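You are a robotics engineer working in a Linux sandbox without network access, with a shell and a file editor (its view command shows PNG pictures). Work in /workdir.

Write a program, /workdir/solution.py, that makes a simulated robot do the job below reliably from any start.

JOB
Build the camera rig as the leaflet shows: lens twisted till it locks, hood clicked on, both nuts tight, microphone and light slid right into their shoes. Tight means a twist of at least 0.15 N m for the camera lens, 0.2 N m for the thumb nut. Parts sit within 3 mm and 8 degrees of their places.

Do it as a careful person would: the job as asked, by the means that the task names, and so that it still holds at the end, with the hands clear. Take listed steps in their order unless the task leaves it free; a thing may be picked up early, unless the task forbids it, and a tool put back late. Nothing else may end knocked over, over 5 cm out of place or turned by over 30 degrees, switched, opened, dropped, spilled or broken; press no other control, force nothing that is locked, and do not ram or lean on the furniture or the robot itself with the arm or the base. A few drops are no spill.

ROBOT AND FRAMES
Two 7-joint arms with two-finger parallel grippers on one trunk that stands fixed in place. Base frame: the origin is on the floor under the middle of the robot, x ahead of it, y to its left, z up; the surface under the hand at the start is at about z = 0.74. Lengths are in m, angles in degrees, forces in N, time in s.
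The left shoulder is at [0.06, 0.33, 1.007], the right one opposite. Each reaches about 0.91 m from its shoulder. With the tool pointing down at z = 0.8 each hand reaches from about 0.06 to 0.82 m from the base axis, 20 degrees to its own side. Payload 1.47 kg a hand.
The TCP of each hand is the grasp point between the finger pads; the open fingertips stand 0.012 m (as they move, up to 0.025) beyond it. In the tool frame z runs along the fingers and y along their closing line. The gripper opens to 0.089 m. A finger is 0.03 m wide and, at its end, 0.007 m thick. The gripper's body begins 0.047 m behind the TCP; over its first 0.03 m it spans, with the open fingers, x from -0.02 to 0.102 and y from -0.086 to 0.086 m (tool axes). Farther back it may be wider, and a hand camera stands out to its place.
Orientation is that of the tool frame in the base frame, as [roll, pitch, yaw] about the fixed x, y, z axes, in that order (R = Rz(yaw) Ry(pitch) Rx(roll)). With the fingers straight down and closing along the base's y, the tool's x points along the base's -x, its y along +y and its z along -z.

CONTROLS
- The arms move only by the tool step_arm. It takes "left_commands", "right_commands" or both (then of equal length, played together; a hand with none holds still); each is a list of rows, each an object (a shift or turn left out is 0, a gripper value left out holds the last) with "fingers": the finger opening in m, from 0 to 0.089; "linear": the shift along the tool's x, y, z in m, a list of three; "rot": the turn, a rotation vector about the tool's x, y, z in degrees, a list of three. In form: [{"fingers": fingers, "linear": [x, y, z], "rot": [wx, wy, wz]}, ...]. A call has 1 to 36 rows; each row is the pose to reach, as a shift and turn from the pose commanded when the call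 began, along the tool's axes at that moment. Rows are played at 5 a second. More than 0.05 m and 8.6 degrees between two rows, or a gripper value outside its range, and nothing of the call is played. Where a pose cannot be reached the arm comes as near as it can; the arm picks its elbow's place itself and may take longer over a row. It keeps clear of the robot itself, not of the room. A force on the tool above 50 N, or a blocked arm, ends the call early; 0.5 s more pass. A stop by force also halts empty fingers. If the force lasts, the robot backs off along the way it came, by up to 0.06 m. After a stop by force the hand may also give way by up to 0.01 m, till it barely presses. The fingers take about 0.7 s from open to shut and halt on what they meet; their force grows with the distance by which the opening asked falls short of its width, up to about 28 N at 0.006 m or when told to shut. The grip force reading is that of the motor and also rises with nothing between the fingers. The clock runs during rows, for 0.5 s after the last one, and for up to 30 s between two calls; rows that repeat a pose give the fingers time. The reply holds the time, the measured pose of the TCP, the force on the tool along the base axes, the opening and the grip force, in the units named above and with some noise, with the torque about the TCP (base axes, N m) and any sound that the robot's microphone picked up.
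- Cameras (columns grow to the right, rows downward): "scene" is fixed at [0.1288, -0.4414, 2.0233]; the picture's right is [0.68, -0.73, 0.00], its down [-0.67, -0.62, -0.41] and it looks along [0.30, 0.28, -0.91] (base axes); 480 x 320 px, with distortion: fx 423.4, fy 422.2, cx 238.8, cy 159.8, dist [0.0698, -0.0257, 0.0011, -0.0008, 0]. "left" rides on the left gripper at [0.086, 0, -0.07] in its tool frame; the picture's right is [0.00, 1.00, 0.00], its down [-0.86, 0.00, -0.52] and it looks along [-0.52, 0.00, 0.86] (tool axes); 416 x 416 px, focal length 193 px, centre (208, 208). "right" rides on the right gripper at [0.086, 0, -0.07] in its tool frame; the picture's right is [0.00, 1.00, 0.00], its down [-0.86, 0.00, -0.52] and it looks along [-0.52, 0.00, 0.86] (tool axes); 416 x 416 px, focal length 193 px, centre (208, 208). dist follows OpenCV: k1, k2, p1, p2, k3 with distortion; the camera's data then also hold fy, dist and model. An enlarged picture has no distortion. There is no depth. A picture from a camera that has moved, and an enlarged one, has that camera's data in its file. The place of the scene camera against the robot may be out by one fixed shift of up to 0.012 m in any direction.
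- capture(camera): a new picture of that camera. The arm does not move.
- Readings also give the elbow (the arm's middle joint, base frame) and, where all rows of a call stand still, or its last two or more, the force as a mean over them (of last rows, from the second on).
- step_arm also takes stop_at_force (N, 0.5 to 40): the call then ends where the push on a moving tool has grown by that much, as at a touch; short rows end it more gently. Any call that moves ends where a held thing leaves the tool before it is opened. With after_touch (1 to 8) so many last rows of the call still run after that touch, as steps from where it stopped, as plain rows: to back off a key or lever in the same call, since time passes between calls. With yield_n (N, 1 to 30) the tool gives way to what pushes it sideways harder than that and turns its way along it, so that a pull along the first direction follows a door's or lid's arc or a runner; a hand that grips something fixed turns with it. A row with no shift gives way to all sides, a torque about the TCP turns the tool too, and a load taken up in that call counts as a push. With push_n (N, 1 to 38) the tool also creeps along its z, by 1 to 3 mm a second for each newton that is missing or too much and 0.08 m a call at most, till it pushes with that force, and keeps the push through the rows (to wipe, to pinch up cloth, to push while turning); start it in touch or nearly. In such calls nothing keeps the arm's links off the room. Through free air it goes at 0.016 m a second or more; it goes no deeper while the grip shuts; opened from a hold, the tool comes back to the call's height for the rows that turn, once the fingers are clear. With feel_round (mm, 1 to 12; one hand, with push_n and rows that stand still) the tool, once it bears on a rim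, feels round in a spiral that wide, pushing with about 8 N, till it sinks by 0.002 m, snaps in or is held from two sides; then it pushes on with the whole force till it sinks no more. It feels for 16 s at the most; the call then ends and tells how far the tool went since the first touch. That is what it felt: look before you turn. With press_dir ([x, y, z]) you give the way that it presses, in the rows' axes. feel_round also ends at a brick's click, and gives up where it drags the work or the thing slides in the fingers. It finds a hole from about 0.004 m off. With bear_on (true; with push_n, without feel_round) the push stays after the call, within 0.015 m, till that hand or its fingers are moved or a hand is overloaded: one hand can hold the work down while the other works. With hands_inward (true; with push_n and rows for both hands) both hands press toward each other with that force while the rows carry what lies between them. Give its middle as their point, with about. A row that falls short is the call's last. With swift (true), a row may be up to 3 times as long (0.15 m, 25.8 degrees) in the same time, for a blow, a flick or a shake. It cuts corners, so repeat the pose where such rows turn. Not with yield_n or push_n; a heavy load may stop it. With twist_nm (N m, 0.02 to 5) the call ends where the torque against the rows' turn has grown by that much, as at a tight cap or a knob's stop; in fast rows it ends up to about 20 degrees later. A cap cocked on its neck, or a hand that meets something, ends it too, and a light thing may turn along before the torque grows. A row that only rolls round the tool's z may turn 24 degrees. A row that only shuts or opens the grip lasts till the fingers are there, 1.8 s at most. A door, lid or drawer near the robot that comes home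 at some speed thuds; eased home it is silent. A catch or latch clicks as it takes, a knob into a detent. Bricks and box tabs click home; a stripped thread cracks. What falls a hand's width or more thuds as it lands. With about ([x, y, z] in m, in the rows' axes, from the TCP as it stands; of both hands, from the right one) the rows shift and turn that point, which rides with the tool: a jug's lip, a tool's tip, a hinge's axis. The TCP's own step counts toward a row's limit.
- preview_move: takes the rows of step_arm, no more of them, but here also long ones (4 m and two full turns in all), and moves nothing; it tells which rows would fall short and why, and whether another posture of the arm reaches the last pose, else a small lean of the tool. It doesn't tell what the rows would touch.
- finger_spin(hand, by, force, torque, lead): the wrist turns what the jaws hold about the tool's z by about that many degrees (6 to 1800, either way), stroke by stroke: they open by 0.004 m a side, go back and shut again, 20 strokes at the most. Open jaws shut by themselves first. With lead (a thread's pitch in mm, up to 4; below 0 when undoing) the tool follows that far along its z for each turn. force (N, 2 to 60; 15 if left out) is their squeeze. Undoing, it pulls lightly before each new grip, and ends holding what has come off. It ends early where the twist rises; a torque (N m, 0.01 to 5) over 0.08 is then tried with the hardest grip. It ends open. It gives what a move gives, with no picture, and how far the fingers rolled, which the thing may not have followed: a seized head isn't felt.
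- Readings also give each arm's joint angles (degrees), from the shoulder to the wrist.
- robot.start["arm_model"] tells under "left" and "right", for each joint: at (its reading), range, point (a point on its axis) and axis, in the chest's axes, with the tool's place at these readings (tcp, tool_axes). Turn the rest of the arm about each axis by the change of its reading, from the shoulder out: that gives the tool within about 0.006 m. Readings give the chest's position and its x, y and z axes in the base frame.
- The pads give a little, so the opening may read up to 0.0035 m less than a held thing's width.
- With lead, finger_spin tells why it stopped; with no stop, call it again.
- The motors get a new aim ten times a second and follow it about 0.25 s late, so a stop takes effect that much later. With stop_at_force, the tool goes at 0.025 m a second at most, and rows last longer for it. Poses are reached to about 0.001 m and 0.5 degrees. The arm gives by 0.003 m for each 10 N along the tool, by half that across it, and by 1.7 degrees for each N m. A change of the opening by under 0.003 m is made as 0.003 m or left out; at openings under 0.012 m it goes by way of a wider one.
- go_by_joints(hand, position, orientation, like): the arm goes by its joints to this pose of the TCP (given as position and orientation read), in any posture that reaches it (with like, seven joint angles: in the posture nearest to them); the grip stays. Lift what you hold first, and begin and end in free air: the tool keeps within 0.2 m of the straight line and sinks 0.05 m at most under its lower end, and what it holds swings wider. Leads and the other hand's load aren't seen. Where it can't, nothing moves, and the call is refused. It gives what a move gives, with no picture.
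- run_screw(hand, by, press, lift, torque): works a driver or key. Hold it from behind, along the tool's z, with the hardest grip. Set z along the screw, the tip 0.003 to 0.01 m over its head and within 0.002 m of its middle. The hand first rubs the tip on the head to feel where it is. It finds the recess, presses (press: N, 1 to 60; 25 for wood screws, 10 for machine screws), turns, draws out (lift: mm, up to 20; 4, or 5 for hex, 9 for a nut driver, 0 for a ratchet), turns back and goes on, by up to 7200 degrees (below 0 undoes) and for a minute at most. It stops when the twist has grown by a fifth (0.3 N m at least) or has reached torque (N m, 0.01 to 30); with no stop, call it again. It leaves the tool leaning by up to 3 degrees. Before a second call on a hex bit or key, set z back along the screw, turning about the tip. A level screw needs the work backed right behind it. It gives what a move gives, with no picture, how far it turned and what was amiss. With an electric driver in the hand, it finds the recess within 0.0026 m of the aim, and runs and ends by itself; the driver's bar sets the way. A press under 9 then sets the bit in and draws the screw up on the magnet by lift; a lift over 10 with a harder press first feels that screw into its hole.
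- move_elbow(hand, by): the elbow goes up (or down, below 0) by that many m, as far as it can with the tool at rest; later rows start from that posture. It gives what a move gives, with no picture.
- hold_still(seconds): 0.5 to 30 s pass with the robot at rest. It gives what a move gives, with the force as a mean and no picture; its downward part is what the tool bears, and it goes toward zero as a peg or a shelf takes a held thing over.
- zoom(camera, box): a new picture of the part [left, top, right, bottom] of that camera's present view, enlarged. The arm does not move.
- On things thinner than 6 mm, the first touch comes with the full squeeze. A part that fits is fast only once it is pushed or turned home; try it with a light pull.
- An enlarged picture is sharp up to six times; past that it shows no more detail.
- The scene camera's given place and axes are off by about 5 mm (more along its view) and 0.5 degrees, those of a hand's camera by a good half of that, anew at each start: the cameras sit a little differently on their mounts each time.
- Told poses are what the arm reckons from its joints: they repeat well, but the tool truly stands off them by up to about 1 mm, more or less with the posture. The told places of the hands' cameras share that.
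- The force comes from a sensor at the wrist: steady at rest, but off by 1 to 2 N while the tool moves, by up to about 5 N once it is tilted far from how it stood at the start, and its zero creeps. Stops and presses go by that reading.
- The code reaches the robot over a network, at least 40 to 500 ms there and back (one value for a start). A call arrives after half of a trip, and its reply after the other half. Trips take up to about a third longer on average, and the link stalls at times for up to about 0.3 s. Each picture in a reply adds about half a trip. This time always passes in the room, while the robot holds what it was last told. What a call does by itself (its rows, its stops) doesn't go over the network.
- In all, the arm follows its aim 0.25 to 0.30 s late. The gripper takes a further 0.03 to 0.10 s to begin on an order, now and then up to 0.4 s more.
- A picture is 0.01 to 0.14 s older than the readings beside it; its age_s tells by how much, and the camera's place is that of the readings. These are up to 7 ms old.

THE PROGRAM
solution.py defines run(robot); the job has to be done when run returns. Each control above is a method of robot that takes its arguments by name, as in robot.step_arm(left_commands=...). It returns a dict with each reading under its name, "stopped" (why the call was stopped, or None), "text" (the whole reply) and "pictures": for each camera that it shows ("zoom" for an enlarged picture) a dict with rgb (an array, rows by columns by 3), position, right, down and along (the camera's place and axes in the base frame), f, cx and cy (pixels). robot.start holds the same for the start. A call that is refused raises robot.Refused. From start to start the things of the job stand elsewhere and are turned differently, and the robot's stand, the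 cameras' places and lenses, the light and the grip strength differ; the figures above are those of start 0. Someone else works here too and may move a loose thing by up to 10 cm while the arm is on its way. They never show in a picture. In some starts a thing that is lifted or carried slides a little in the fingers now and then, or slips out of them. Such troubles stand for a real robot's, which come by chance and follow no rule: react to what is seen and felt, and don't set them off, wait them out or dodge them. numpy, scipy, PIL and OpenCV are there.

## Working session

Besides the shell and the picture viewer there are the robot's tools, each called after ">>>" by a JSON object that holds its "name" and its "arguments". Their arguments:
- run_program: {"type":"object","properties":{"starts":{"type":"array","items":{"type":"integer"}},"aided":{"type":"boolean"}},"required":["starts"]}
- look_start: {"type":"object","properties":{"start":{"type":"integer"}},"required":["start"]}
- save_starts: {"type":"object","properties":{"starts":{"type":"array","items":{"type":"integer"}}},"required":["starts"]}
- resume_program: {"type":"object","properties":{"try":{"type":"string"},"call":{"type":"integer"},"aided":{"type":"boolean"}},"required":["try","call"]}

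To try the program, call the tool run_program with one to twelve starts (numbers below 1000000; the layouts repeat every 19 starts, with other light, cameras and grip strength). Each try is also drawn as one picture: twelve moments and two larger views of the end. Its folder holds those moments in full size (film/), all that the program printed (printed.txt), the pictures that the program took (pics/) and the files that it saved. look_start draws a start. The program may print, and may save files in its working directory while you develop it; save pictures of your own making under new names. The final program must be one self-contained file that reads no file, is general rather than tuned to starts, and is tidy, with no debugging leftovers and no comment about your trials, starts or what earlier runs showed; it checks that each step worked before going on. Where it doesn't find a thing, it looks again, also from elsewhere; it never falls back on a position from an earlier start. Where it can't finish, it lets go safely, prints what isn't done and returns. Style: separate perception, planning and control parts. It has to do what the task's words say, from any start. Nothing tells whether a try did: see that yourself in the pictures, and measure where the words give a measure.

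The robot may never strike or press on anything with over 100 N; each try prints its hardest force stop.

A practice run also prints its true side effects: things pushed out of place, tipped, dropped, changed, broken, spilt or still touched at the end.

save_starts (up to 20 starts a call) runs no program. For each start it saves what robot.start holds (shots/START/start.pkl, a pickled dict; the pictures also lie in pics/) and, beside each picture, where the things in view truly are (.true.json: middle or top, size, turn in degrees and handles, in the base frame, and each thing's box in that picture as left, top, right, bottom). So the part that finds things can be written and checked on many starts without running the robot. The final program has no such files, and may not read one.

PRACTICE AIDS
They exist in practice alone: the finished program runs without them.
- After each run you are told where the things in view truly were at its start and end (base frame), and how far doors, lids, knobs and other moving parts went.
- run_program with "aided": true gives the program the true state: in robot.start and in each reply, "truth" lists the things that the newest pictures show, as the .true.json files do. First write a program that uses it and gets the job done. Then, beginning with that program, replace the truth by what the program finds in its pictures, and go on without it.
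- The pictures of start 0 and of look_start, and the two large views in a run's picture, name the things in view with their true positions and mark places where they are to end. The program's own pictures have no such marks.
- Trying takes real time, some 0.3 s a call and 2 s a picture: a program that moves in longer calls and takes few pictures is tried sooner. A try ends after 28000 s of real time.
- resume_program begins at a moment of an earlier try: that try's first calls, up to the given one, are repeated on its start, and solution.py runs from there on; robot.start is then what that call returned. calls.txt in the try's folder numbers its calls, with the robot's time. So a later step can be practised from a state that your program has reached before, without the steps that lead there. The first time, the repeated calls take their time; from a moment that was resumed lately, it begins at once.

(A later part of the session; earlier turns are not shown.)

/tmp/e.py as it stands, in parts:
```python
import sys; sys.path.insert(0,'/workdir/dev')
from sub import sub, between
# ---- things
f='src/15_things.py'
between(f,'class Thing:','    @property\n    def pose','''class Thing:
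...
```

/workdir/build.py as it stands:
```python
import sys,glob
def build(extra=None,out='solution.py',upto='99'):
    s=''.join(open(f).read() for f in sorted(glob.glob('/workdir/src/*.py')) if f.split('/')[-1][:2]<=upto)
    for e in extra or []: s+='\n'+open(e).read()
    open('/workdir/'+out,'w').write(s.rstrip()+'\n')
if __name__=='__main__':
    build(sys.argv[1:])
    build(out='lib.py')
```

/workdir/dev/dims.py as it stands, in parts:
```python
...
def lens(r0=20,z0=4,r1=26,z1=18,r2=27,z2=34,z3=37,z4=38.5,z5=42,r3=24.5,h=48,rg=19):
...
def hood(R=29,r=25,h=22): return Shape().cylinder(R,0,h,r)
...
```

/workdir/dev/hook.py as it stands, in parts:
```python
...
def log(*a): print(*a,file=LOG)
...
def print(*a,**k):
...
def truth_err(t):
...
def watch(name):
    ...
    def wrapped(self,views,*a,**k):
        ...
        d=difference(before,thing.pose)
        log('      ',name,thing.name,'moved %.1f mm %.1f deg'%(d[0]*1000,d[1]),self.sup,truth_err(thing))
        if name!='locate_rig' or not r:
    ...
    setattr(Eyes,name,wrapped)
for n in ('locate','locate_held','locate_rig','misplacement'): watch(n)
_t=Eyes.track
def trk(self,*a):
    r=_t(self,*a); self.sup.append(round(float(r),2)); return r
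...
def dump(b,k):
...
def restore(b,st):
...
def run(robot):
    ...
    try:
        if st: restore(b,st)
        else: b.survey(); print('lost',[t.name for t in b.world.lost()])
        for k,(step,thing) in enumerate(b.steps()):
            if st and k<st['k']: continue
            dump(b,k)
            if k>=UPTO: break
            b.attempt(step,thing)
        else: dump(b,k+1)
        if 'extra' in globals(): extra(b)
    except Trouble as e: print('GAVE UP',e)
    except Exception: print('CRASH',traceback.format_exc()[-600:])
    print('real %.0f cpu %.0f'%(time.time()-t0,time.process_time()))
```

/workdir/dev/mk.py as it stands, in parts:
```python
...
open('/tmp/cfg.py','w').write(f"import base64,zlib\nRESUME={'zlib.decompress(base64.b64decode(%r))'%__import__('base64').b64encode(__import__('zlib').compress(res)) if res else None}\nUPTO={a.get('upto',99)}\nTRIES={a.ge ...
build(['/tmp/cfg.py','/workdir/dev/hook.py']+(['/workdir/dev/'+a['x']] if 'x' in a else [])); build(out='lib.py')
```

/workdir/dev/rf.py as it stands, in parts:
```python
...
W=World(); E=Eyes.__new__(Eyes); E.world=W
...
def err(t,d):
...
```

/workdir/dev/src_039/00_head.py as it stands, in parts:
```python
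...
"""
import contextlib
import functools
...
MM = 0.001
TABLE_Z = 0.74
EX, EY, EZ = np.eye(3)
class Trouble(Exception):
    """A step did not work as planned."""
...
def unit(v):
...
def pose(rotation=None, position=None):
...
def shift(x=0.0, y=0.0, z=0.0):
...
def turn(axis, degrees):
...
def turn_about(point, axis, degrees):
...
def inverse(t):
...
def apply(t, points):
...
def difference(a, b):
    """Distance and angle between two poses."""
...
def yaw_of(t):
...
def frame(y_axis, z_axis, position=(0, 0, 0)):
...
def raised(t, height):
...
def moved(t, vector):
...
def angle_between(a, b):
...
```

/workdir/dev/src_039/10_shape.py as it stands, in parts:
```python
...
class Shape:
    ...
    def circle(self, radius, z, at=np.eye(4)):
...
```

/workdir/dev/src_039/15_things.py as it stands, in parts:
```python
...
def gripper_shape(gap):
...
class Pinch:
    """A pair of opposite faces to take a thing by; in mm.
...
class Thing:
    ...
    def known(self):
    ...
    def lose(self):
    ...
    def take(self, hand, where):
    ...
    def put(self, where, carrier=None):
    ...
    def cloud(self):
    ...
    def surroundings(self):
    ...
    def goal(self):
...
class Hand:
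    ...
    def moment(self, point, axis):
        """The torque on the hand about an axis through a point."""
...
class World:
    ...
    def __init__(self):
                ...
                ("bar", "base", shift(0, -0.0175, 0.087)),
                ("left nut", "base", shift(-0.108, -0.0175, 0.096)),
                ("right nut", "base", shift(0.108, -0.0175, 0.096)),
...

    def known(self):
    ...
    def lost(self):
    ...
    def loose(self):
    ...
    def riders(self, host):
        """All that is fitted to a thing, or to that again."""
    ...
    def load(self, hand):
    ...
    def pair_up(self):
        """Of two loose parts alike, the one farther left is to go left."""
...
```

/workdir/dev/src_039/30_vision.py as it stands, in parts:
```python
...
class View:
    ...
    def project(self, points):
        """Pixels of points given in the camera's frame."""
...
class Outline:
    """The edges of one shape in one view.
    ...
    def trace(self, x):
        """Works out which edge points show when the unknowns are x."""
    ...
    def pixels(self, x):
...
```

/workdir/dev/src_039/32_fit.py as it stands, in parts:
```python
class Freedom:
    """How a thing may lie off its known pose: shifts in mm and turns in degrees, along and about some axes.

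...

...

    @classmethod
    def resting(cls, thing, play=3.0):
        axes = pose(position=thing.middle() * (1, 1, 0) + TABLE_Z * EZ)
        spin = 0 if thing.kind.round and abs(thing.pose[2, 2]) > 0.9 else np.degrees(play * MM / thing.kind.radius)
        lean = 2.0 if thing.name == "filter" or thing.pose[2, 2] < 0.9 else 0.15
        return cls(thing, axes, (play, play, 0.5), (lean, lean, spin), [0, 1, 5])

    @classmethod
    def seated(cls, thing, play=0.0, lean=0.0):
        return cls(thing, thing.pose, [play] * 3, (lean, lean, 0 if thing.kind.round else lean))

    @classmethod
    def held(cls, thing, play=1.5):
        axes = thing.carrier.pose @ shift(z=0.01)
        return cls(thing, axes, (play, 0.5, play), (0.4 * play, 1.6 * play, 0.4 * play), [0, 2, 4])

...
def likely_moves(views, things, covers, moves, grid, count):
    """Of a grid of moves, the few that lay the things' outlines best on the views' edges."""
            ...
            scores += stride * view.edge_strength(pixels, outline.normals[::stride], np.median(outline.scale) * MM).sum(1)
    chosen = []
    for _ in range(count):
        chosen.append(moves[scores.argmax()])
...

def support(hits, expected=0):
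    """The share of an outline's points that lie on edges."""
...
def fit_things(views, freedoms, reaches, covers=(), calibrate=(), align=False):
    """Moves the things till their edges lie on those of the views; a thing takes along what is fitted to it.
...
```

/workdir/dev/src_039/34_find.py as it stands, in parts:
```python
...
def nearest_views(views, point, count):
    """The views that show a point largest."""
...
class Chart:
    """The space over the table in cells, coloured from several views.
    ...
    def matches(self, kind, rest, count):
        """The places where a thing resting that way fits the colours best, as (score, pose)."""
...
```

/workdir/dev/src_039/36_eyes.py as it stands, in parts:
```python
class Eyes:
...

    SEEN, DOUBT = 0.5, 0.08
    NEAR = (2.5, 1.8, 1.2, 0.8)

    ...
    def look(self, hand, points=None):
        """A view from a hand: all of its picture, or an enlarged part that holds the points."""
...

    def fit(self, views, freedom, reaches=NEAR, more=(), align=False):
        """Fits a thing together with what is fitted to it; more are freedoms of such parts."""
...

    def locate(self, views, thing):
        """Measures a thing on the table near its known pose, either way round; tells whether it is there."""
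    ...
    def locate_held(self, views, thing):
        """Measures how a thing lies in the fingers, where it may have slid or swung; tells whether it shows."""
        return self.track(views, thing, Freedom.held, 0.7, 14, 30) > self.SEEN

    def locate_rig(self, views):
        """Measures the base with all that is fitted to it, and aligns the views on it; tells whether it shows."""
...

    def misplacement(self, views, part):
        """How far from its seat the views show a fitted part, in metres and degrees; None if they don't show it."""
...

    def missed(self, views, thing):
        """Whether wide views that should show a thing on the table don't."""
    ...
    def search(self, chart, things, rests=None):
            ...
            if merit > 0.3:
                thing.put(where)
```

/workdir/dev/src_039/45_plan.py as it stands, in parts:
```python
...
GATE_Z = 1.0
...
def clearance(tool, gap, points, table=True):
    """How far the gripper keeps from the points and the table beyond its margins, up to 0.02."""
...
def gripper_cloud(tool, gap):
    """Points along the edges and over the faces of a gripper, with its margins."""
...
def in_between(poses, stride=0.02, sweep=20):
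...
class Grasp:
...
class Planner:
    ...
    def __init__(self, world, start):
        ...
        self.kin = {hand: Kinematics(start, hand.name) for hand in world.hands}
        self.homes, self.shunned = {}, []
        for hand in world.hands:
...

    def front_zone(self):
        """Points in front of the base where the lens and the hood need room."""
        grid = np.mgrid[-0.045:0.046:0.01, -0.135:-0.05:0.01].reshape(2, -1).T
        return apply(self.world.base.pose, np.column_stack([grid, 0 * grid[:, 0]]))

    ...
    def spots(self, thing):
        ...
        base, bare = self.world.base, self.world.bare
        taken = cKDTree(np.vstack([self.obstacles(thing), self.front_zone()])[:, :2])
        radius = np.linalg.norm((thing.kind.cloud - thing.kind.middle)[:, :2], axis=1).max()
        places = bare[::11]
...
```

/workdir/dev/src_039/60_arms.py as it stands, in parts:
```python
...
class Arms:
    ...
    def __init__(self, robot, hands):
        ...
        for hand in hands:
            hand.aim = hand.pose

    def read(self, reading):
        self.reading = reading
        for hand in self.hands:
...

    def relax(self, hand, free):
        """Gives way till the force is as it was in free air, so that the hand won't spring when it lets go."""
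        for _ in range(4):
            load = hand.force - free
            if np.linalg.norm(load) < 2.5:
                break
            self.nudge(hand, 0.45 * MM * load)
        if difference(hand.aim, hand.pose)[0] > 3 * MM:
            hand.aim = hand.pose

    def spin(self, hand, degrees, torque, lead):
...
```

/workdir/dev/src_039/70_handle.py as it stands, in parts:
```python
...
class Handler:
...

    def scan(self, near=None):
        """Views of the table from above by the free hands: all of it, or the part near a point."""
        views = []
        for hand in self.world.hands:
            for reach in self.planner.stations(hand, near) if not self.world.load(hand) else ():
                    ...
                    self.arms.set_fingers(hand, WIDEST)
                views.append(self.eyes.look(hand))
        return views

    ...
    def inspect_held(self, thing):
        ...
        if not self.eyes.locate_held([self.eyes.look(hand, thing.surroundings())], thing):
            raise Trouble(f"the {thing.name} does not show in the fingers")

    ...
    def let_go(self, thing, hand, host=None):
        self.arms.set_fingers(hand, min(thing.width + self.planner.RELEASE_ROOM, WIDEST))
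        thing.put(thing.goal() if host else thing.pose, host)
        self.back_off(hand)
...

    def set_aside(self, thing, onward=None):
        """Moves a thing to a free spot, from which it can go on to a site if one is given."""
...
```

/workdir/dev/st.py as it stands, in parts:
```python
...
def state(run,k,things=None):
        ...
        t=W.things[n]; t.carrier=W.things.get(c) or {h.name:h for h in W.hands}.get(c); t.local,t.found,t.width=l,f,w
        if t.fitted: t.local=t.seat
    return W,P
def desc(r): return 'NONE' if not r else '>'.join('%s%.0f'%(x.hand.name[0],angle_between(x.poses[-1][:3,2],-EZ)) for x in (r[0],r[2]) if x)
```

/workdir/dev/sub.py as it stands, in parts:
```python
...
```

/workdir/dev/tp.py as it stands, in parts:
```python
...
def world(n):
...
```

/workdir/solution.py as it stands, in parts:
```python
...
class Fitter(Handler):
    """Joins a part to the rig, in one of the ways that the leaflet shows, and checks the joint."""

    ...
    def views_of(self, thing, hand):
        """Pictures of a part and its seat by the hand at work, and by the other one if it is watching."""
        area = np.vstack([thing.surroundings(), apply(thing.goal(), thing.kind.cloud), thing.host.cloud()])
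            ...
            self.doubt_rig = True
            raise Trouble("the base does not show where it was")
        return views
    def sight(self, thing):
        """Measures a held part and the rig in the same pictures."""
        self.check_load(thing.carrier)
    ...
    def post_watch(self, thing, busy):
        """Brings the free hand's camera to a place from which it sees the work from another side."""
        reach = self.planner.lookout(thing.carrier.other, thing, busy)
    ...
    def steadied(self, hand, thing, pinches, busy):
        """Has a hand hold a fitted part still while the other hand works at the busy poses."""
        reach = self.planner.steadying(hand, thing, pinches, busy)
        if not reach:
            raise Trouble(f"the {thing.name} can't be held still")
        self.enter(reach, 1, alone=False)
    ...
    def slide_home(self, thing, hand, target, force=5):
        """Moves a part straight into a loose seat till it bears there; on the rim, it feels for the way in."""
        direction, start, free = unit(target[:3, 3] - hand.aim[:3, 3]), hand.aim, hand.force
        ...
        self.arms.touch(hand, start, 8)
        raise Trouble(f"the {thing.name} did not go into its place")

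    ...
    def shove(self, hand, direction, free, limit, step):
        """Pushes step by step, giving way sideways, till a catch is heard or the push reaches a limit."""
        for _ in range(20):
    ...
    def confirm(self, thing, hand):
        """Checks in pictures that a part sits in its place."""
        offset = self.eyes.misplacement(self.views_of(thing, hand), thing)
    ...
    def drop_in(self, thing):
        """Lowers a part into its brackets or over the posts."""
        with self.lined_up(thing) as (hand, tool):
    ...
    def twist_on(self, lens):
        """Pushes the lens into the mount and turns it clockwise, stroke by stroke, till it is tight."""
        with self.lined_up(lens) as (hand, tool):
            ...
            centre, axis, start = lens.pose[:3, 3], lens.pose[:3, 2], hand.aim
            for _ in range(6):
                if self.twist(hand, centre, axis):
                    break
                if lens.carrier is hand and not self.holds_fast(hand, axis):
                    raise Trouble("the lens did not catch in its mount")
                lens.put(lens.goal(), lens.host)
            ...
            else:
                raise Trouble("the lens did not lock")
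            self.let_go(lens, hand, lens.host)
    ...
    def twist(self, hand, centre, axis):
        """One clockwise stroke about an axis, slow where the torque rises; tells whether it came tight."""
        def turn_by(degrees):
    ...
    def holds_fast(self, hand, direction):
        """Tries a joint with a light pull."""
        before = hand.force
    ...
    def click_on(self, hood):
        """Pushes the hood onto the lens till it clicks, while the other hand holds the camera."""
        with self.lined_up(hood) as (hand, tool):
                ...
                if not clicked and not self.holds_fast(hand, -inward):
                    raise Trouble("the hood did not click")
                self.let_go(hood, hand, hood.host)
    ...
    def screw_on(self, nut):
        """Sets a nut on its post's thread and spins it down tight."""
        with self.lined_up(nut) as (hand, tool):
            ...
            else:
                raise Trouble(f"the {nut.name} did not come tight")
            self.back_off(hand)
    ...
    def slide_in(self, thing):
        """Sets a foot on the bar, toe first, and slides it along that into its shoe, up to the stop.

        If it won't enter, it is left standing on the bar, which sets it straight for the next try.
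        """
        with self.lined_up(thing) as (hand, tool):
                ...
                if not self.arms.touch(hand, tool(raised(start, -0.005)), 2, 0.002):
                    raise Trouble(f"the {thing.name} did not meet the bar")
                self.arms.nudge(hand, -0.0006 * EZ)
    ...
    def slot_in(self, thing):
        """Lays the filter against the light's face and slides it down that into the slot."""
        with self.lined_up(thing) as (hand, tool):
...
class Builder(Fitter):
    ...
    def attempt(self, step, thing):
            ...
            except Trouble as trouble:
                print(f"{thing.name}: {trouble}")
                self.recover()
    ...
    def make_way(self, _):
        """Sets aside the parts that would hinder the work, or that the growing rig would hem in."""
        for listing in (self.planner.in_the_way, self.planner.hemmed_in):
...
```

```bash
cd /workdir && sed -i "s#f='src/15_things.py'#f='15_things.py'#" /tmp/e.py && python3 /tmp/e.py && cat > /tmp/a.py <<'E'
import sys,re; sys.path.insert(0,'/workdir/dev')
from rf import *
for f in sorted(glob.glob('/workdir/runs/03[89]*/log.txt')):
    L=open(f).read().split('\n'); n=0
    for i,l in enumerate(L):
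        k=re.match(r'(\d+) t',l)
        if k: n=int(k[1])
        m=re.match(r'\s+locate_held (.*) moved (\S+) mm (\S+) deg (.*)',l)
        if m and (float(m[2])>2.5 or float(m[3])>3):
            d,views=load(f[:-7]+'fit/%03d_locate_held.pkl'%n); t=W.things[d['thing']]; b=t.pose
            h=E.fit(views,Freedom.held(t,0.7))[None]; d1=difference(b,t.pose); e1=err(t,d); t.put(b,t.carrier)
            E.sup=[]; E.locate_held(views,t); d2=difference(b,t.pose)
            print(f[14:-8],n,len(views),t.name,'first %.2f n%d %.1f/%.1f'%(support(h),len(h),d1[0]*1000,d1[1]),e1,'-> %.2f %.1f/%.1f'%(E.sup[0],d2[0]*1000,d2[1]),err(t,d))
E
python3 /tmp/a.py
```

```text
038_start1 63 2 battery first 0.83 n196 0.5/0.2 [ 1.1 -0.2 -1.6] -> 0.83 0.5/0.2 [ 1.1 -0.2 -1.6]
038_start7 124 1 camera first 0.60 n295 2.4/1.3 [ 0.2 -1.  -0.7] -> 0.74 4.0/10.1 [-1.1 -1.6 -0.9]
038_start7 132 2 camera first 0.64 n930 0.2/0.3 [ 0.1 -1.2 -2.4] -> 0.74 2.2/10.0 [ 0.5 -2.5 -0.8]
038_start7 438 2 microphone first 0.56 n339 1.0/0.4 [-6.1  0.4  0.8] -> 0.86 8.4/1.5 [ 1.3  0.1 -0.3]
038_start7 582 1 microphone first 0.61 n168 0.9/1.4 [-1.5  0.4 -1. ] -> 0.94 2.8/0.3 [ 1.   0.4 -0.9]
038_start8 92 2 camera first 0.66 n833 0.6/0.1 [-0.9  1.9 -1.3] -> 0.83 2.7/0.2 [0.2 1.  0.7]
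038_start8 98 1 camera first 0.53 n263 2.1/0.3 [-0.7 -0.3  2.1] -> 0.79 3.8/0.0 [ 1.  -0.6 -0.9]
039_start10 99 1 camera first 0.62 n296 2.1/2.1 [-2.1 -1.5 -0.4] -> 0.71 2.4/10.1 [-1.8 -1.7 -0.7]
039_start10 108 2 camera first 0.57 n953 0.3/0.4 [-1.2 -1.3 -1.9] -> 0.66 1.4/9.6 [-1.1 -1.9 -1.1]
039_start12 84 1 battery first 1.00 n70 3.5/3.8 [ 0.2 -0.5 -0.1] -> 1.00 3.5/3.8 [ 0.2 -0.5 -0.1]
039_start12 130 1 camera first 0.72 n551 3.1/2.1 [ 0.5 -1.4  1.1] -> 0.88 4.0/0.9 [ 0.8 -0.8  0.2]
039_start12 523 2 filter first 0.49 n211 0.6/0.1 [  2.1 -10.4   5.1] -> 0.94 11.2/0.8 [ 0.9 -0.8  0.8]
039_start13 272 1 left grip first 0.93 n141 2.7/0.4 [0.1 0.1 1. ] -> 0.93 2.7/0.4 [0.1 0.1 1. ]
039_start13 406 1 right nut first 0.96 n80 2.6/1.5 [1.8 0.  1.9] -> 0.96 2.6/1.5 [1.8 0.  1.9]
039_start13 556 1 light first 0.65 n115 0.6/0.7 [1.  1.7 0.9] -> 0.82 3.7/12.8 [-5.2  2.  -4.2]
039_start14 476 1 light first 0.82 n114 1.0/0.4 [ 1.2 -0.1 -0.3] -> 0.95 2.9/4.0 [ 3.5 -1.3 -2.7]
039_start14 482 2 light first 0.53 n520 0.6/1.4 [-3.6  1.4 -2.9] -> 0.53 0.6/1.4 [-3.6  1.4 -2.9]
039_start14 523 2 filter first 0.94 n206 1.3/0.0 [ 0.6 -0.3  0.1] -> 0.94 1.3/0.0 [ 0.6 -0.3  0.1]
039_start15 57 1 battery first 0.74 n77 1.2/0.4 [-0.4 -2.3  2.5] -> 0.99 3.2/1.3 [-0.4 -1.5 -1. ]
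039_start15 66 2 battery first 0.59 n185 0.8/0.5 [-0.3  0.1  3.2] -> 0.96 5.3/1.9 [-0.1 -0.1 -1.5]
039_start15 100 1 camera first 0.58 n297 2.5/1.7 [-2.2 -1.1 -0.9] -> 0.70 2.8/10.8 [-2.2 -1.5 -1. ]
039_start15 109 2 camera first 0.61 n954 0.2/0.3 [-1.3 -0.5 -2.4] -> 0.76 2.3/10.7 [-1.  -1.9 -1. ]
039_start2 165 2 camera first 0.37 n849 0.2/0.2 [-1.2 -1.1  3.6] -> 0.77 4.0/4.4 [-0.7 -0.1 -0.6]
039_start3 99 1 camera first 0.60 n301 1.3/0.3 [-0.4  0.4 -0.3] -> 0.69 0.9/6.0 [-1.7  0.   0.2]
039_start3 107 2 camera first 0.57 n972 0.5/0.8 [ 0.3 -1.5 -0.3] -> 0.57 0.5/0.8 [ 0.3 -1.5 -0.3]
039_start4 253 1 right grip first 0.53 n151 2.5/1.7 [ 2.3 -1.3 10.3] -> 0.84 13.4/0.4 [-0.  -0.8 -2.6]
039_start8 94 2 camera first 0.66 n834 0.7/0.1 [-1.2  1.7 -1.4] -> 0.83 2.6/0.3 [-0.   1.1  0. ]
039_start8 100 1 camera first 0.56 n270 1.9/0.3 [0.4 0.2 2. ] -> 0.75 3.6/0.1 [ 1.8 -0.1 -0.6]
```

```bash
cd /workdir && cat > /tmp/e.py <<'E'
import sys; sys.path.insert(0,'/workdir/dev')
from sub import sub, between
# ---- fit
f='32_fit.py'
between(f,'    @classmethod\n    def resting','    @classmethod\n    def held','''    @classmethod
    def resting(cls, thing, play=3.0):
        axes = pose(position=thing.middle() * (1, 1, 0) + TABLE_Z * EZ)
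        spin = 0 if thing.kind.round and abs(thing.pose[2, 2]) > 0.99 else np.degrees(play * MM / thing.kind.radius)
        if thing.propped():
            return cls(thing, pose(position=thing.middle()), [play] * 3, (play, play, spin), [0, 1, 5])
        lean = 2.0 if thing.name == "filter" or thing.pose[2, 2] < 0.9 else 0.15
        return cls(thing, axes, (play, play, 0.5), (lean, lean, spin), [0, 1, 5])

    @classmethod
    def seated(cls, thing, play=0.0):
        return cls(thing, thing.pose, [play] * 3, (play, play, 0 if thing.kind.round else play),
                   [0, np.abs(thing.entry).argmax(), 5])

''')
f='15_things.py'
sub(f,'''    def ground(self):''','''    def propped(self):
        """Whether it lies on something other than the table or its own holder."""
        middle, up = self.middle()[2] - TABLE_Z, self.pose[2, :3]
        return not any(abs(apply(rest, self.kind.middle)[2] - middle) < 4 * MM and
                       any(angle_between((rest @ twin)[2, :3], up) < 16 for twin in self.kind.twins) for rest in self.kind.rests)

    def ground(self):''')
# ---- eyes
f='36_eyes.py'
sub(f,'''    SEEN, DOUBT = 0.5, 0.08
''','''    SEEN = 0.5
''')
between(f,'    def fit(self','    def locate(self','''    def fit(self, views, freedom, reaches=NEAR, align=False):
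        """Fits a thing together with what is fitted to it."""
        rigid = [Freedom.seated(t) for t in self.world.riders(freedom.thing)]
        return fit_things(views, [freedom, *rigid], reaches, self.world.known(), align=align)

    def track(self, views, thing, freedom, play, span, degrees, doubt=0.08):
        """Fits a thing where it should be and at the likeliest poses round that; gives the support.

        Another pose has to fit better by the doubt to be believed.
        """
        here, things = thing.pose, [thing] + self.world.riders(thing)
        hits = self.fit(views, freedom(thing, play))[None]
        best, where = support(hits), thing.pose
        needed = best + doubt
        for enough in (0.98, 0.9):
            if needed > enough:
                break
            thing.put(where, thing.carrier)
            moves = likely_moves(views, things, self.world.known(), *freedom(thing, play).moves(span, degrees), 5)
            for start in moves @ where:
                if np.abs(apply(start, thing.kind.cloud) - apply(where, thing.kind.cloud)).max() > 1.5 * MM:
                    thing.put(start, thing.carrier)
                    self.fit(views, freedom(thing, 2.0))
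                    found = support(self.fit(views, freedom(thing, 1.0))[None], len(hits))
                    if found > needed:
                        needed, best, where = found, found, thing.pose
        thing.put(where if best > self.SEEN else here, thing.carrier)
        return best

''')
sub(f,'''Freedom.held, 0.7, 14, 30) > self.SEEN''','''Freedom.held, 0.7, 14, 30, 0.2 if len(views) == 1 else 0.08) > self.SEEN''')
between(f,'    def misplacement','    def missed','''    def locate_seated(self, views, part):
        """Measures a part at its seat or on its way in; tells whether it shows there."""
        return self.track(views, part, Freedom.seated, 1.5, 24, 8) > self.SEEN

''')
sub(f,'''                thing.put(where)
''','''                thing.put(where)
''')
# ---- arms
f='60_arms.py'
sub(f,'def relax(self, hand, free):','def relax(self, hand, free, limit=2.5):')
sub(f,'''        for _ in range(4):
            load = hand.force - free
            if np.linalg.norm(load) < 2.5:''','''        for _ in range(6):
            load = hand.force - free
            if np.linalg.norm(load) < limit:''')
sub(f,'''        hand.aim = hand.pose
        return "rose to the torque" in (stopped or "")''','''        hand.aim = hand.pose
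        if "nothing" in (stopped or ""):
            raise Trouble("the fingers lost what they were turning")
        return "rose to the torque" in (stopped or "")''')
# ---- plan
f='45_plan.py'
sub(f,'''        self.homes, self.shunned = {}, []''','''        self.homes, self.shunned, self.reserved = {}, [], np.zeros((0, 3))''')
sub(f,'''    def front_zone(self):
        """Points in front of the base where the lens and the hood need room."""
        grid = np.mgrid[-0.045:0.046:0.01, -0.135:-0.05:0.01].reshape(2, -1).T
''','''    def regrasp(self, thing):
        """A way to take a part that has entered its host, with a grasp that can finish the joint."""
        points = self.obstacles(thing)
        options = [(cost + grasp.cost, hand, grasp, twin) for hand in self.world.hands for grasp in grasps_of(thing.kind)
                   for cost, twin in self.place_costs(thing, rig_site(thing), hand, grasp, points)]
        for _, hand, grasp, twin in sorted(options, key=lambda o: o[0])[:20]:
            tool = thing.pose @ twin @ grasp.tool
            reach = self.reach(hand, [tool @ shift(z=-0.085), tool], grasp.opening(self.RELEASE_ROOM), points)
            if reach:
                reach.grasp, reach.twin = grasp, twin
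                return reach
        return None

    # ---- making room

    def blockers(self, thing, site):
        """The loose parts that keep a thing from being brought to a site; the way that they bar is reserved."""
        others = [t for t in self.world.loose() if t.host and t is not thing and not t.kind.holder]
        for other in others:
            other.found = False
        pick, meeting, place = self.transfer(thing, site) or (None, None, None)
        for other in others:
            other.found = True
        tools = [(tool, reach.gap) for reach in (pick, *(meeting or ()), place) if reach for tool in in_between(reach.poses)]
        self.reserved = np.vstack([self.reserved] + [gripper_cloud(*tool)[::9] for tool in tools])
        return [other for other in others if any(clearance(*tool, other.cloud(), False) < 0.002 for tool in tools)]

    def front_zone(self, length=0.135):
        """Points in front of the base where the lens and the hood need room."""
        grid = np.mgrid[-0.045:0.046:0.01, -length:-0.05:0.01].reshape(2, -1).T
''')
sub(f,'''        taken = cKDTree(np.vstack([self.obstacles(thing), self.front_zone()])[:, :2])
''','''        reserved = self.reserved[self.reserved[:, 2] < TABLE_Z + np.ptp(thing.kind.cloud[:, 2]) + 0.01]
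        taken = cKDTree(np.vstack([self.obstacles(thing), self.front_zone(), reserved])[:, :2])
''')
sub(f,'''        chosen = []
        for place in places[good]''','''        if not self.world.things["hood"].done:
            costs += 0.3 * (cKDTree(self.front_zone(0.3)[:, :2]).query(places)[0] < radius + 0.02)
        chosen = []
        for place in places[good]''')
# ---- handle
f='70_handle.py'
sub(f,'''    def scan(self, near=None):
        """Views of the table from above by the free hands: all of it, or the part near a point."""
        views = []''','''    def scan(self, near=None):
        """Views of the table from above by the free hands: all of it, or enlarged ones of the part near a point."""
        views = []
        area = None if near is None else (*near[:2], TABLE_Z + 0.03) + 0.15 * np.vstack([np.eye(3)[:2], -np.eye(3)[:2]])''')
sub(f,'''                views.append(self.eyes.look(hand))
''','''                views.append(self.eyes.look(hand, area))
''')
sub(f,'''        for _ in range(4):
            plan = plan or self.planner.transfer(thing, site)
            if not plan:
                self.set_aside(thing, site)
                continue
''','''        for _ in range(4):
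            if not thing.carrier and not plan:
                thing.ground()
            plan = plan or self.planner.transfer(thing, site)
            if not plan:
                self.clear_way(thing, site)
                continue
''')
sub(f,'''    def set_aside(self, thing, onward=None):''','''    def clear_way(self, thing, site):
        """Sets aside what keeps a thing from a site, or else the thing itself, so as to take it another way."""
        blockers = self.planner.blockers(thing, site)
        if not blockers or thing.carrier:
            self.set_aside(thing, None if blockers else site)
        for blocker in blockers:
            self.set_aside(blocker)

    def set_aside(self, thing, onward=None):''')
sub(f,'''        thing.put(thing.goal() if host else thing.pose, host)''','''        thing.put(thing.goal() if host else thing.pose, host)''')
E
python3 /tmp/e.py && cat > src/80_job.py <<'E'


# ======================================================================================
# Control: joining parts
# ======================================================================================

class Fitter(Handler):
    """Joins a part to the rig, in one of the ways that the leaflet shows, and checks the joint."""

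    LENS_TWIST, NUT_TWIST = 0.28, 0.35
    SPIRAL = [0.55 * MM * np.sqrt(k) * np.array([np.cos(2.4 * k), np.sin(2.4 * k)]) for k in (0, *range(3, 18))]
    CAMERA_HOLDS = tuple(Pinch((x, 19, 22), EZ, 44, (14, 8)) for x in (-45, 45))

    def __init__(self, robot):
        super().__init__(robot)
        self.watching = False
        self.asides = itertools.cycle((0, 0, 0.0012, 0, -0.0012))

    # ---- lining up

    def views_of(self, thing, hand):
        """Pictures of a part and its seat by the hand at work, and by the other one if it is watching."""
        area = np.vstack([thing.surroundings(), apply(thing.goal(), thing.kind.cloud), thing.host.cloud()])
        views = [self.eyes.look(h, area) for h in ((hand, hand.other) if self.watching else (hand,))]
        if not self.eyes.locate_rig(views):
            self.world.base.lose()
            raise Trouble("the base does not show where it was")
        return views

    def sight(self, thing):
        """Measures a held part and the rig in the same pictures."""
        self.check_load(thing.carrier)
        if not self.eyes.locate_held(self.views_of(thing, thing.carrier), thing):
            raise Trouble(f"the {thing.name} does not show in the fingers")

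    def sight_seated(self, thing, hand):
        """Measures a part that was left on the rig; one that has not entered its host counts as loose."""
        if not self.eyes.locate_seated(self.views_of(thing, hand), thing):
            thing.lose()
            raise Trouble(f"the {thing.name} does not show in its place")
        if not thing.has_entered():
            thing.put(thing.pose)
            raise Trouble(f"the {thing.name} is not in its place")

    def post_watch(self, thing, busy):
        """Brings the free hand's camera to a place from which it sees the work from another side."""
        reach = self.planner.lookout(thing.carrier.other, thing, busy)
        if reach:
            self.enter(reach, 1, alone=False)
        self.watching = reach is not None

    def retake(self, thing):
        """Takes hold of a part whose joint is not finished; gives the hand's reach."""
        reach = self.planner.regrasp(thing)
        if not reach:
            raise Trouble(f"the {thing.name} can't be taken where it is")
        self.enter(reach, 1)
        self.sight_seated(thing, reach.hand)
        where = thing.pose @ reach.twin
        self.arms.glide(reach.hand, [where @ reach.grasp.tool @ shift(z=-back) for back in (0.085, 0.04)], stride=0.01)
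        self.close_in(reach.hand, where @ reach.grasp.tool)
        self.grip(thing, reach.hand, reach.grasp)
        thing.take(reach.hand, where)
        return reach

    @contextlib.contextmanager
    def lined_up(self, thing):
        """Brings a part just before its seat, or takes it where it is if it has entered that already.

        Gives the hand and its poses for moves in the seat's frame. After trouble, the hand takes the part
        back the way it came, or leaves it there if it is caught.
        """
        site, fresh, self.watching = rig_site(thing), not thing.fitted, False
        place = self.bring(thing, site) if fresh else self.retake(thing)
        hand, way = place.hand, site.way

        def tool(move):
            return thing.goal() @ move @ place.twin @ inverse(thing.local)

        if fresh:
            self.carry(place, [tool(move) for move in way])
            self.post_watch(thing, [tool(way[1]), tool(way[-1]), tool(way[-1]) @ shift(z=-0.06), place.poses[0]])
            self.sight(thing)
            self.arms.glide(hand, [tool(way[0])], stride=0.01)
        free = hand.force
        try:
            if fresh:
                self.arms.touch(hand, tool(way[1]), 4)
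                self.sight(thing)
                self.arms.settle(hand, tool(way[1]))
            yield hand, tool
        except Trouble:
            if thing.carrier is not hand:
                self.withdraw(hand)
            elif any(self.arms.touch(hand, tool(move), 4) for move in way[1::-1]) and thing.has_entered():
                self.arms.relax(hand, free)
                self.let_go(thing, hand, thing.host)
            raise
        self.confirm(thing, hand)

    @contextlib.contextmanager
    def steadied(self, hand, thing, pinches, busy):
        """Has a hand hold a fitted part still while the other hand works at the busy poses."""
        reach = self.planner.steadying(hand, thing, pinches, busy)
        if not reach:
            raise Trouble(f"the {thing.name} can't be held still")
        self.enter(reach, 1, alone=False)
        self.close_in(hand, reach.poses[-1])
        self.grip(thing, hand, reach.grasp)
        self.watching = True
        try:
            yield
        finally:
            self.watching = False
            self.withdraw(hand)
            self.rise(hand)

    # ---- pushing and checking

    def slide_home(self, thing, hand, target, force=5):
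        """Moves a part straight into a loose seat till it bears there; on the rim, it feels for the way in."""
        direction, free = -thing.goal()[:3, :3] @ unit(thing.entry), hand.force
        for search in (3, 3, 5, None):
            short = (target - hand.pose)[:3, 3] @ direction
            touched = self.arms.touch(hand, moved(hand.aim, (max(short, 0) + 0.007) * direction), force)
            self.check_load(hand)
            short = (target - hand.pose)[:3, 3] @ direction
            if -0.004 < short < 0.002 and (touched or (free - hand.force) @ direction > 1.5):
                return
            if short < 0 or not search:
                break
            self.arms.press(hand, direction, 8, feel_round=search)
            self.arms.relax(hand, free)
        raise Trouble(f"the {thing.name} did not go into its place")

    def tap_in(self, thing, hand, tool, start, enough, force):
        """Eases a part in where a firm push would shift the rig; after each tap on the rim it tries beside that."""
        for aside in self.SPIRAL:
            self.arms.settle(hand, tool(shift(*aside, start)))
            outside = hand.aim
            self.arms.touch(hand, moved(outside, -0.012 * thing.goal()[:3, 2]), force, 0.001)
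            self.check_load(hand)
            if thing.misfit()[0] < enough:
                return
            self.arms.glide(hand, [outside], stride=0.002)
        raise Trouble(f"the {thing.name} did not go into its place")

    def shove(self, hand, direction, free, limit, step):
        """Pushes step by step, giving way sideways, till a catch is heard or the push reaches a limit."""
        for _ in range(20):
            load = hand.force - free
            if self.arms.heard("snap", "click") or -load @ direction > limit:
                break
            self.arms.nudge(hand, step * direction + 0.2 * MM * (load - (load @ direction) * direction))

    def holds_fast(self, hand, direction):
        """Tries a joint with a light pull."""
        before = hand.force
        self.arms.nudge(hand, 0.003 * direction)
        pull = (before - hand.force) @ direction
        self.arms.nudge(hand, -0.003 * direction)
        return pull > 1.0

    def confirm(self, thing, hand):
        """Checks in pictures that a part sits in its place."""
        self.sight_seated(thing, hand)
        if not thing.is_home():
            raise Trouble(f"the {thing.name} is not all the way in")
        thing.local, thing.done = thing.seat, True

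    # ---- the kinds of joint

    def drop_in(self, thing):
        """Lowers a part into its brackets or over the posts."""
        with self.lined_up(thing) as (hand, tool):
            free = hand.force
            self.slide_home(thing, hand, tool(np.eye(4)))
            self.arms.relax(hand, free * (1, 1, 0))
            self.let_go(thing, hand, thing.host)

    def twist_on(self, lens):
        """Pushes the lens into the mount and turns it clockwise, stroke by stroke, till it is tight."""
        with self.lined_up(lens) as (hand, tool):
            if lens.misfit()[0] > 0.0022:
                self.tap_in(lens, hand, tool, 0.008, 0.0022, 2.5)
            centre, axis, start = lens.pose[:3, 3], lens.pose[:3, 2], hand.aim
            for _ in range(6):
                if self.twist(hand, centre, axis):
                    break
                if lens.carrier is hand and not self.holds_fast(hand, axis):
                    raise Trouble("the lens did not catch in its mount")
                lens.put(lens.goal(), lens.host)
                self.arms.set_fingers(hand, lens.width + 0.01)
                self.arms.glide(hand, [start], sweep=5)
                self.arms.set_fingers(hand, 0)
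            else:
                raise Trouble("the lens did not lock")
            self.let_go(lens, hand, lens.host)

    def twist(self, hand, centre, axis):
        """One clockwise stroke about an axis, slow where the torque rises; tells whether it came tight."""
        def turn_by(degrees):
            self.arms.play(hand, [turn_about(centre, axis, -degrees) @ hand.aim] * 4)
            return hand.moment(centre, axis)

        slack = turn_by(0)
        stroke = [turn_about(centre, axis, -degrees) @ hand.aim for degrees in range(2, 41, 2)]
        if not self.arms.play(hand, stroke + stroke[-1:] * 2, twist_nm=0.15):
            return False
        return any(turn_by(1.5) - slack > self.LENS_TWIST for _ in range(10))

    def click_on(self, hood):
        """Pushes the hood onto the lens till it clicks, while the other hand holds the camera."""
        with self.lined_up(hood) as (hand, tool):
            with self.steadied(hand.other, self.world.things["camera"], self.CAMERA_HOLDS, [tool(np.eye(4))]):
                if not hood.has_entered():
                    self.sight(hood)
                    self.arms.settle(hand, tool(shift(z=0.009)))
                free, inward = hand.force, -hood.goal()[:3, 2]
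                self.slide_home(hood, hand, tool(shift(z=0.001)))
                self.shove(hand, inward, free, 32, 0.003)
                clicked = self.arms.heard("snap", "click")
                self.arms.relax(hand, free)
                if not clicked and not self.holds_fast(hand, -inward):
                    raise Trouble("the hood did not click")
                self.let_go(hood, hand, hood.host)

    def screw_on(self, nut):
        """Sets a nut on its post's thread and spins it down tight."""
        with self.lined_up(nut) as (hand, tool):
            free = hand.force
            if not nut.has_entered():
                self.tap_in(nut, hand, tool, 0.014, 0.009, 4)
            self.arms.relax(hand, free, 1.2)
            nut.put(nut.goal(), nut.host)
            if not any(self.arms.spin(hand, 900, self.NUT_TWIST, 1.15) for _ in range(6)):
                raise Trouble(f"the {nut.name} did not come tight")
            self.back_off(hand)

    def slide_in(self, thing):
        """Sets a foot on the bar, toe first, and slides it along that into its shoe, up to the stop.

        It is let go even if it sticks: standing by itself sets it straight for the next try.
        """
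        with self.lined_up(thing) as (hand, tool):
            free, along = hand.force, thing.goal()[:3, 1]
            if not thing.has_entered():
                start = shift(next(self.asides), -0.0235, 0) @ turn_about((0, 0.01, 0), EX, -1)
                self.arms.settle(hand, tool(raised(start, 0.004)))
                if not self.arms.touch(hand, tool(raised(start, -0.005)), 2, 0.002):
                    raise Trouble(f"the {thing.name} did not meet the bar")
                self.arms.nudge(hand, -0.0006 * EZ)
            self.arms.touch(hand, moved(hand.aim, (thing.misfit()[0] + 0.0055) * along), 5, 0.002)
            self.shove(hand, along, free, 4.5, 0.0015)
            self.arms.relax(hand, free)
            self.check_load(hand)
            self.let_go(thing, hand, thing.host)

    def slot_in(self, thing):
        """Lays the filter against the light's face and slides it down that into the slot."""
        with self.lined_up(thing) as (hand, tool):
            if not thing.has_entered():
                self.arms.touch(hand, tool(shift(0, -0.003, 0.0375)), 4, 0.002)
                self.arms.touch(hand, tool(shift(0, 0.002, 0.0375)), 1.5, 0.001)
            self.slide_home(thing, hand, tool(np.eye(4)), 4)
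            self.let_go(thing, hand, thing.host)


# ======================================================================================
# The job
# ======================================================================================

class Builder(Fitter):
    """Works through the leaflet; after trouble it goes on with the first step that is not done."""

    TRIES = 7

    def __init__(self, robot):
        super().__init__(robot)
        self.base_site, self.way_made, self.failures = None, False, collections.Counter()
        self.leaflet = [(self.world.things[name], join) for name, join in [
            ("battery", self.drop_in), ("camera", self.drop_in), ("lens", self.twist_on), ("hood", self.click_on),
            ("left grip", self.drop_in), ("right grip", self.drop_in), ("bar", self.drop_in),
            ("left nut", self.screw_on), ("right nut", self.screw_on),
            ("microphone", self.slide_in), ("light", self.slide_in), ("filter", self.slot_in)]]

    def next_step(self):
        """The thing to deal with next and how; None when all parts are on."""
        base = self.world.base
        if not self.world.riders(base) and (base.carrier or base.pose[0, 1] < 0.6):
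            return base, self.face_base
        if self.world.things["camera"].done and not self.way_made:
            return base, self.make_way
        return next(((thing, join) for thing, join in self.leaflet if not thing.done), None)

    def face_base(self, base):
        """Turns the base round, so that its lens side faces the robot."""
        self.base_site = self.base_site or table_site(base.pose @ turn(EZ, 180))
        self.set_down(base, self.base_site)

    def make_way(self, _):
        """Sets aside the parts that would hinder the work, or that the growing rig would hem in."""
        for listing in (self.planner.in_the_way, self.planner.hemmed_in):
            for thing in listing():
                any(self.attempt(thing, self.set_aside) for _ in range(2))
        self.way_made = True

    def attempt(self, thing, step):
        """Tries a step once, with the hands free of other things; tells whether it worked."""
        try:
            for load in map(self.world.load, self.world.hands):
                if load not in (None, thing):
                    self.set_aside(load)
            for needed in (self.world.base, thing):
                if not needed.known:
                    self.find(needed)
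            step(thing)
            return True
        except Trouble as trouble:
            print(f"{thing.name}: {trouble}")
            self.recover()
            return False

    def recover(self):
        """Gets the hands into free air after trouble, and shuns the pose at which it came."""
        if self.last_reach:
            self.planner.shunned.append((self.last_reach.hand, self.last_reach.poses[-1]))
        for hand in self.world.hands:
            with contextlib.suppress(Trouble):
                self.check_load(hand)
            with contextlib.suppress(Trouble):
                if not self.world.load(hand) and hand.pose[2, 3] < GATE_Z - 0.1:
                    self.withdraw(hand)
                self.rise(hand)

    def build(self):
        self.survey()
        while step := self.next_step():
            self.work(*step)

    def work(self, thing, step):
        self.world.pair_up()
        if not self.attempt(thing, step):
            self.failures[thing] += 1
            if self.failures[thing] == self.TRIES:
                raise Trouble(f"giving up on the {thing.name}")

    def leave(self):
        """Sets down what is still held and takes the hands away."""
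        for hand in self.world.hands:
            with contextlib.suppress(Trouble):
                if self.world.load(hand):
                    self.set_aside(self.world.load(hand))
        for hand in self.world.hands:
            with contextlib.suppress(Trouble):
                self.make_room(hand)


def run(robot):
    builder = Builder(robot)
    try:
        builder.build()
    except Trouble as trouble:
        print(trouble)
    builder.leave()
    undone = [thing.name for thing, _ in builder.leaflet if not thing.done]
    print("Not done: " + ", ".join(undone) if undone else "The rig is built.")
E
sed -i 's/^import contextlib$/import collections\nimport contextlib/' src/00_head.py
cat > /tmp/e.py <<'E'
import sys; sys.path.insert(0,'/workdir/dev')
from sub import sub
f='/workdir/dev/hook.py'
s=open(f).read()
s=s.replace("'locate_rig','misplacement')","'locate_rig','locate_seated')")
s=s.replace("self.sup,truth_err(thing))","self.sup,truth_err(thing),np.array(thing.misfit())*(1000,1000,1) if name=='locate_seated' else '')")
s=s.replace("def trk(self,*a):","def trk(self,*a):")
i=s.index("    try:\n        if st: restore"); j=s.index("    except Trouble as e: print('GAVE UP',e)")
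s=s[:i]+'''    try:
        if st: restore(b,st)
        else: b.survey(); b.world.lost() and print('lost',[t.name for t in b.world.lost()])
        order=['face_base','battery','camera','make_way']+[t.name for t,_ in b.leaflet[2:]]; seen=set()
        while step:=b.next_step():
            k=order.index(step[1].__name__ if step[0] is b.world.base else step[0].name)
            if k not in seen: seen.add(k); dump(b,k)
            if k>=UPTO: break
            b.work(*step)
        else:
            dump(b,14); b.leave(); print('BUILT')
        if 'extra' in globals(): extra(b)
'''+s[j:]
s=s.replace("if t.fitted: t.local=t.seat\ndef run","if t.fitted: t.local=t.seat; t.done=True\n    b.way_made=st['k']>3\ndef run")
open(f,'w').write(s)
E
python3 /tmp/e.py; python3 dev/mk.py tries=5 && python3 -m pyflakes solution.py 2>/dev/null | head; cat > /tmp/a.py <<'E'
import sys; sys.path.insert(0,'/workdir/dev')
from st import *
W,P=state('039_start6',4)
t=W.things['lens']; site=rig_site(t)
t0=time.time(); bl=P.blockers(t,site); print([b.name for b in bl],time.time()-t0)
f=P.stopover(bl[0]); print(f[0].seat[:3,3]*1000,desc(f[1])); bl[0].put(f[0].seat); print(desc(P.transfer(t,site)))
print([(u.name,u.propped()) for u in W.loose()])
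for k,n in ((5,'lens'),(6,'hood'),(10,'left nut'),(12,'microphone'),(13,'light'),(14,'filter'),(9,'bar'),(3,'camera'),(3,'battery'),(7,'left grip')):
    W,P=state('039_start3',k); t0=time.time(); r=P.regrasp(W.things[n]); print(n,r and (r.hand.name,angle_between(r.poses[-1][:3,2],-EZ)),time.time()-t0,W.things[n].misfit(),W.things[n].has_entered())
E
python3 /tmp/a.py
```

```text
['right grip'] 1.3949322700500488
[ 407.5 -127.5  740. ] l0>l0
l60>l48
[('base', False), ('lens', False), ('hood', False), ('left grip', False), ('right grip', False), ('bar', False), ('left nut', False), ('right nut', False), ('microphone', False), ('light', False), ('filter', False)]
lens ('right', np.float64(33.24550366780824)) 1.2632391452789307 (np.float64(6.938893903907228e-18), np.float64(3.7368664030781603e-19), np.float64(0.0)) True
hood ('left', np.float64(0.29694679130715856)) 2.1337192058563232 (np.float64(-1.734723475976807e-18), np.float64(4.357496444706211e-19), np.float64(0.0)) True
left nut ('right', np.float64(0.09016600952190477)) 0.1521449089050293 (np.float64(-3.469446951953614e-18), np.float64(1.8540208709023026e-19), np.float64(0.0)) True
microphone ('left', np.float64(0.16766064505821116)) 0.4702599048614502 (np.float64(1.3552527156068805e-19), np.float64(3.50121073390559e-18), np.float64(0.0)) True
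light ('right', np.float64(0.27947777603262897)) 0.9726247787475586 (np.float64(8.673617379884035e-19), np.float64(3.510849037606301e-18), np.float64(0.0)) True
filter ('right', np.float64(0.37905221339020406)) 0.18085503578186035 (np.float64(-1.3877787807814457e-17), np.float64(1.6479326618259514e-18), np.float64(0.0)) True
bar ('right', np.float64(0.30192796606185446)) 3.163374185562134 (np.float64(0.0), np.float64(4.465586821433016e-19), np.float64(0.0)) True
camera ('left', np.float64(14.883643168908813)) 0.4535822868347168 (np.float64(6.505213034913027e-19), np.float64(6.939045255132099e-18), np.float64(0.0)) True
battery ('right', np.float64(0.12118569421525816)) 1.4293484687805176 (np.float64(0.0), np.float64(5.94395688094141e-19), np.float64(0.0)) True
left grip ('left', np.float64(29.866414503869095)) 1.7161297798156738 (np.float64(-6.938893903907228e-18), np.float64(6.285966532267231e-19), np.float64(0.0)) True
```

```bash
cd /workdir && ls runs/*/fit/*search* | tr '\n' ' '; cat dev/sv2.py | head -30; cat > dev/sr.py <<'E'
# offline search tools
from rf import *
def loads(f):
    d,views=load(f)
    for v,g in zip(views,d['grippers']): v.grippers=[(gripper_shape(0.088),at) for at in g]
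    W.clutter,W.bare=d['clutter'],d['bare']
    return d,views
def true_of(d,name):
    return [u for k,u in d['truth'] if k==name.split()[-1]]
def draw(views,things,point,out,size=0.09,n=4):
    ims=[]
    for v in nearest_views(views,point,n):
        seen=apply(inverse(v.camera),point); c=v.project(seen); r=size*v.f/seen[2]; s=180/r
        M=np.array([[s,0,180-s*c[0]],[0,s,180-s*c[1]]])
        im=cv2.warpAffine((255*(v.rgb/255.)**0.75).astype(np.uint8),M,(360,360),flags=cv2.INTER_CUBIC)
        for k,t in enumerate(things):
            at=inverse(v.camera)@t.pose
            o=Outline(v,t.shape,lambda x:at,None,[]); o.trace(0)
            for p in o.pixels(0): cv2.circle(im,tuple(int(a) for a in (M[:,:2]@p+M[:,2])*16),10,[(0,255,0),(255,0,255),(0,255,255),(255,255,0)][k%4],-1,cv2.LINE_AA,4)
        ims.append(im)
    im=np.hstack(ims+[np.zeros((360,360,3),np.uint8)]*(n-len(ims)))[...,::-1]
    if out: cv2.imwrite(out,im)
    return im
E
cat > /tmp/a.py <<'E'
import sys; sys.path.insert(0,'/workdir/dev')
from sr import *
d,views=loads('/workdir/runs/039_start13/fit/582_search.pkl')
u=true_of(d,'light')[-1]; print(u); t=W.things['light']
ch=Chart(views)
for r in t.kind.rests: print([(round(float(s),2),(w[:2,3]*1000).round(),round(yaw_of(w))) for s,w in ch.matches(t.kind,r,3)])
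draw(views,[],np.array(u['centre']),'/workdir/pics/m.png')
E
python3 /tmp/a.py
```

```text
runs/039_start11/fit/073_search.pkl runs/039_start11/fit/470_search.pkl runs/039_start12/fit/073_search.pkl runs/039_start13/fit/141_search.pkl runs/039_start13/fit/582_search.pkl runs/039_start13/fit/608_search.pkl runs/039_start13/fit/620_search.pkl runs/039_start13/fit/646_search.pkl runs/039_start2/fit/089_search.pkl runs/039_start2/fit/394_search.pkl runs/039_start2/fit/452_search.pkl runs/039_start4/fit/465_search.pkl runs/039_start8/fit/142_search.pkl from sv import *
from show import sheet
d=glob.glob(f'/workdir/runs/{sys.argv[1]}*')[0]; W,st=world(d,int(sys.argv[2])); t=W.things[sys.argv[3]]; t.lose()
V=wide(d,W,int(sys.argv[4]),int(sys.argv[5])); print(len(V)); C=Chart(V)
for rest in t.kind.rests:
  for s,P in C.matches(t.kind,rest,5):
        tr=Thing(t.name,t.kind); tr.put(P); vs=nearest_views(C.views,tr.middle(),4); m=tr.middle()
        print('%.2f'%s,m*1000,round(yaw_of(P)),len(vs),vs and '%.2f'%support(fit_things(vs,[Freedom.resting(tr,5)],(7,5,3,2,2),W.known())[tr]),tr.middle()*1000)
  print()
{'name': 'video light', 'centre': [0.476, -0.061, 0.752], 'size': [0.07, 0.024, 0.06], 'yaw': -90.0, 'tilt': 90, 'foot_top_z': [0.74, 0.763]}
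[(0.6, array([ 575., -110.]), 80), (0.6, array([ 580., -103.]), -90), (0.55, array([567., -87.]), 20)]
[(0.61, array([551., -97.]), 80), (0.58, array([ 619., -113.]), -100), (0.55, array([ 568., -128.]), 140)]
[(0.38, array([492., -65.]), 80), (0.36, array([498., -63.]), 130), (0.34, array([445., -62.]), -90)]
[(0.69, array([580., -76.]), -100), (0.61, array([ 572., -119.]), 80), (0.58, array([ 602., -117.]), -170)]
[(0.63, array([575., -70.]), 90), (0.62, array([ 575., -145.]), -90), (0.57, array([ 533., -123.]), 180)]
[(0.62, array([ 578., -108.]), 80), (0.52, array([568., -88.]), 20), (0.51, array([ 575., -100.]), -100)]
```

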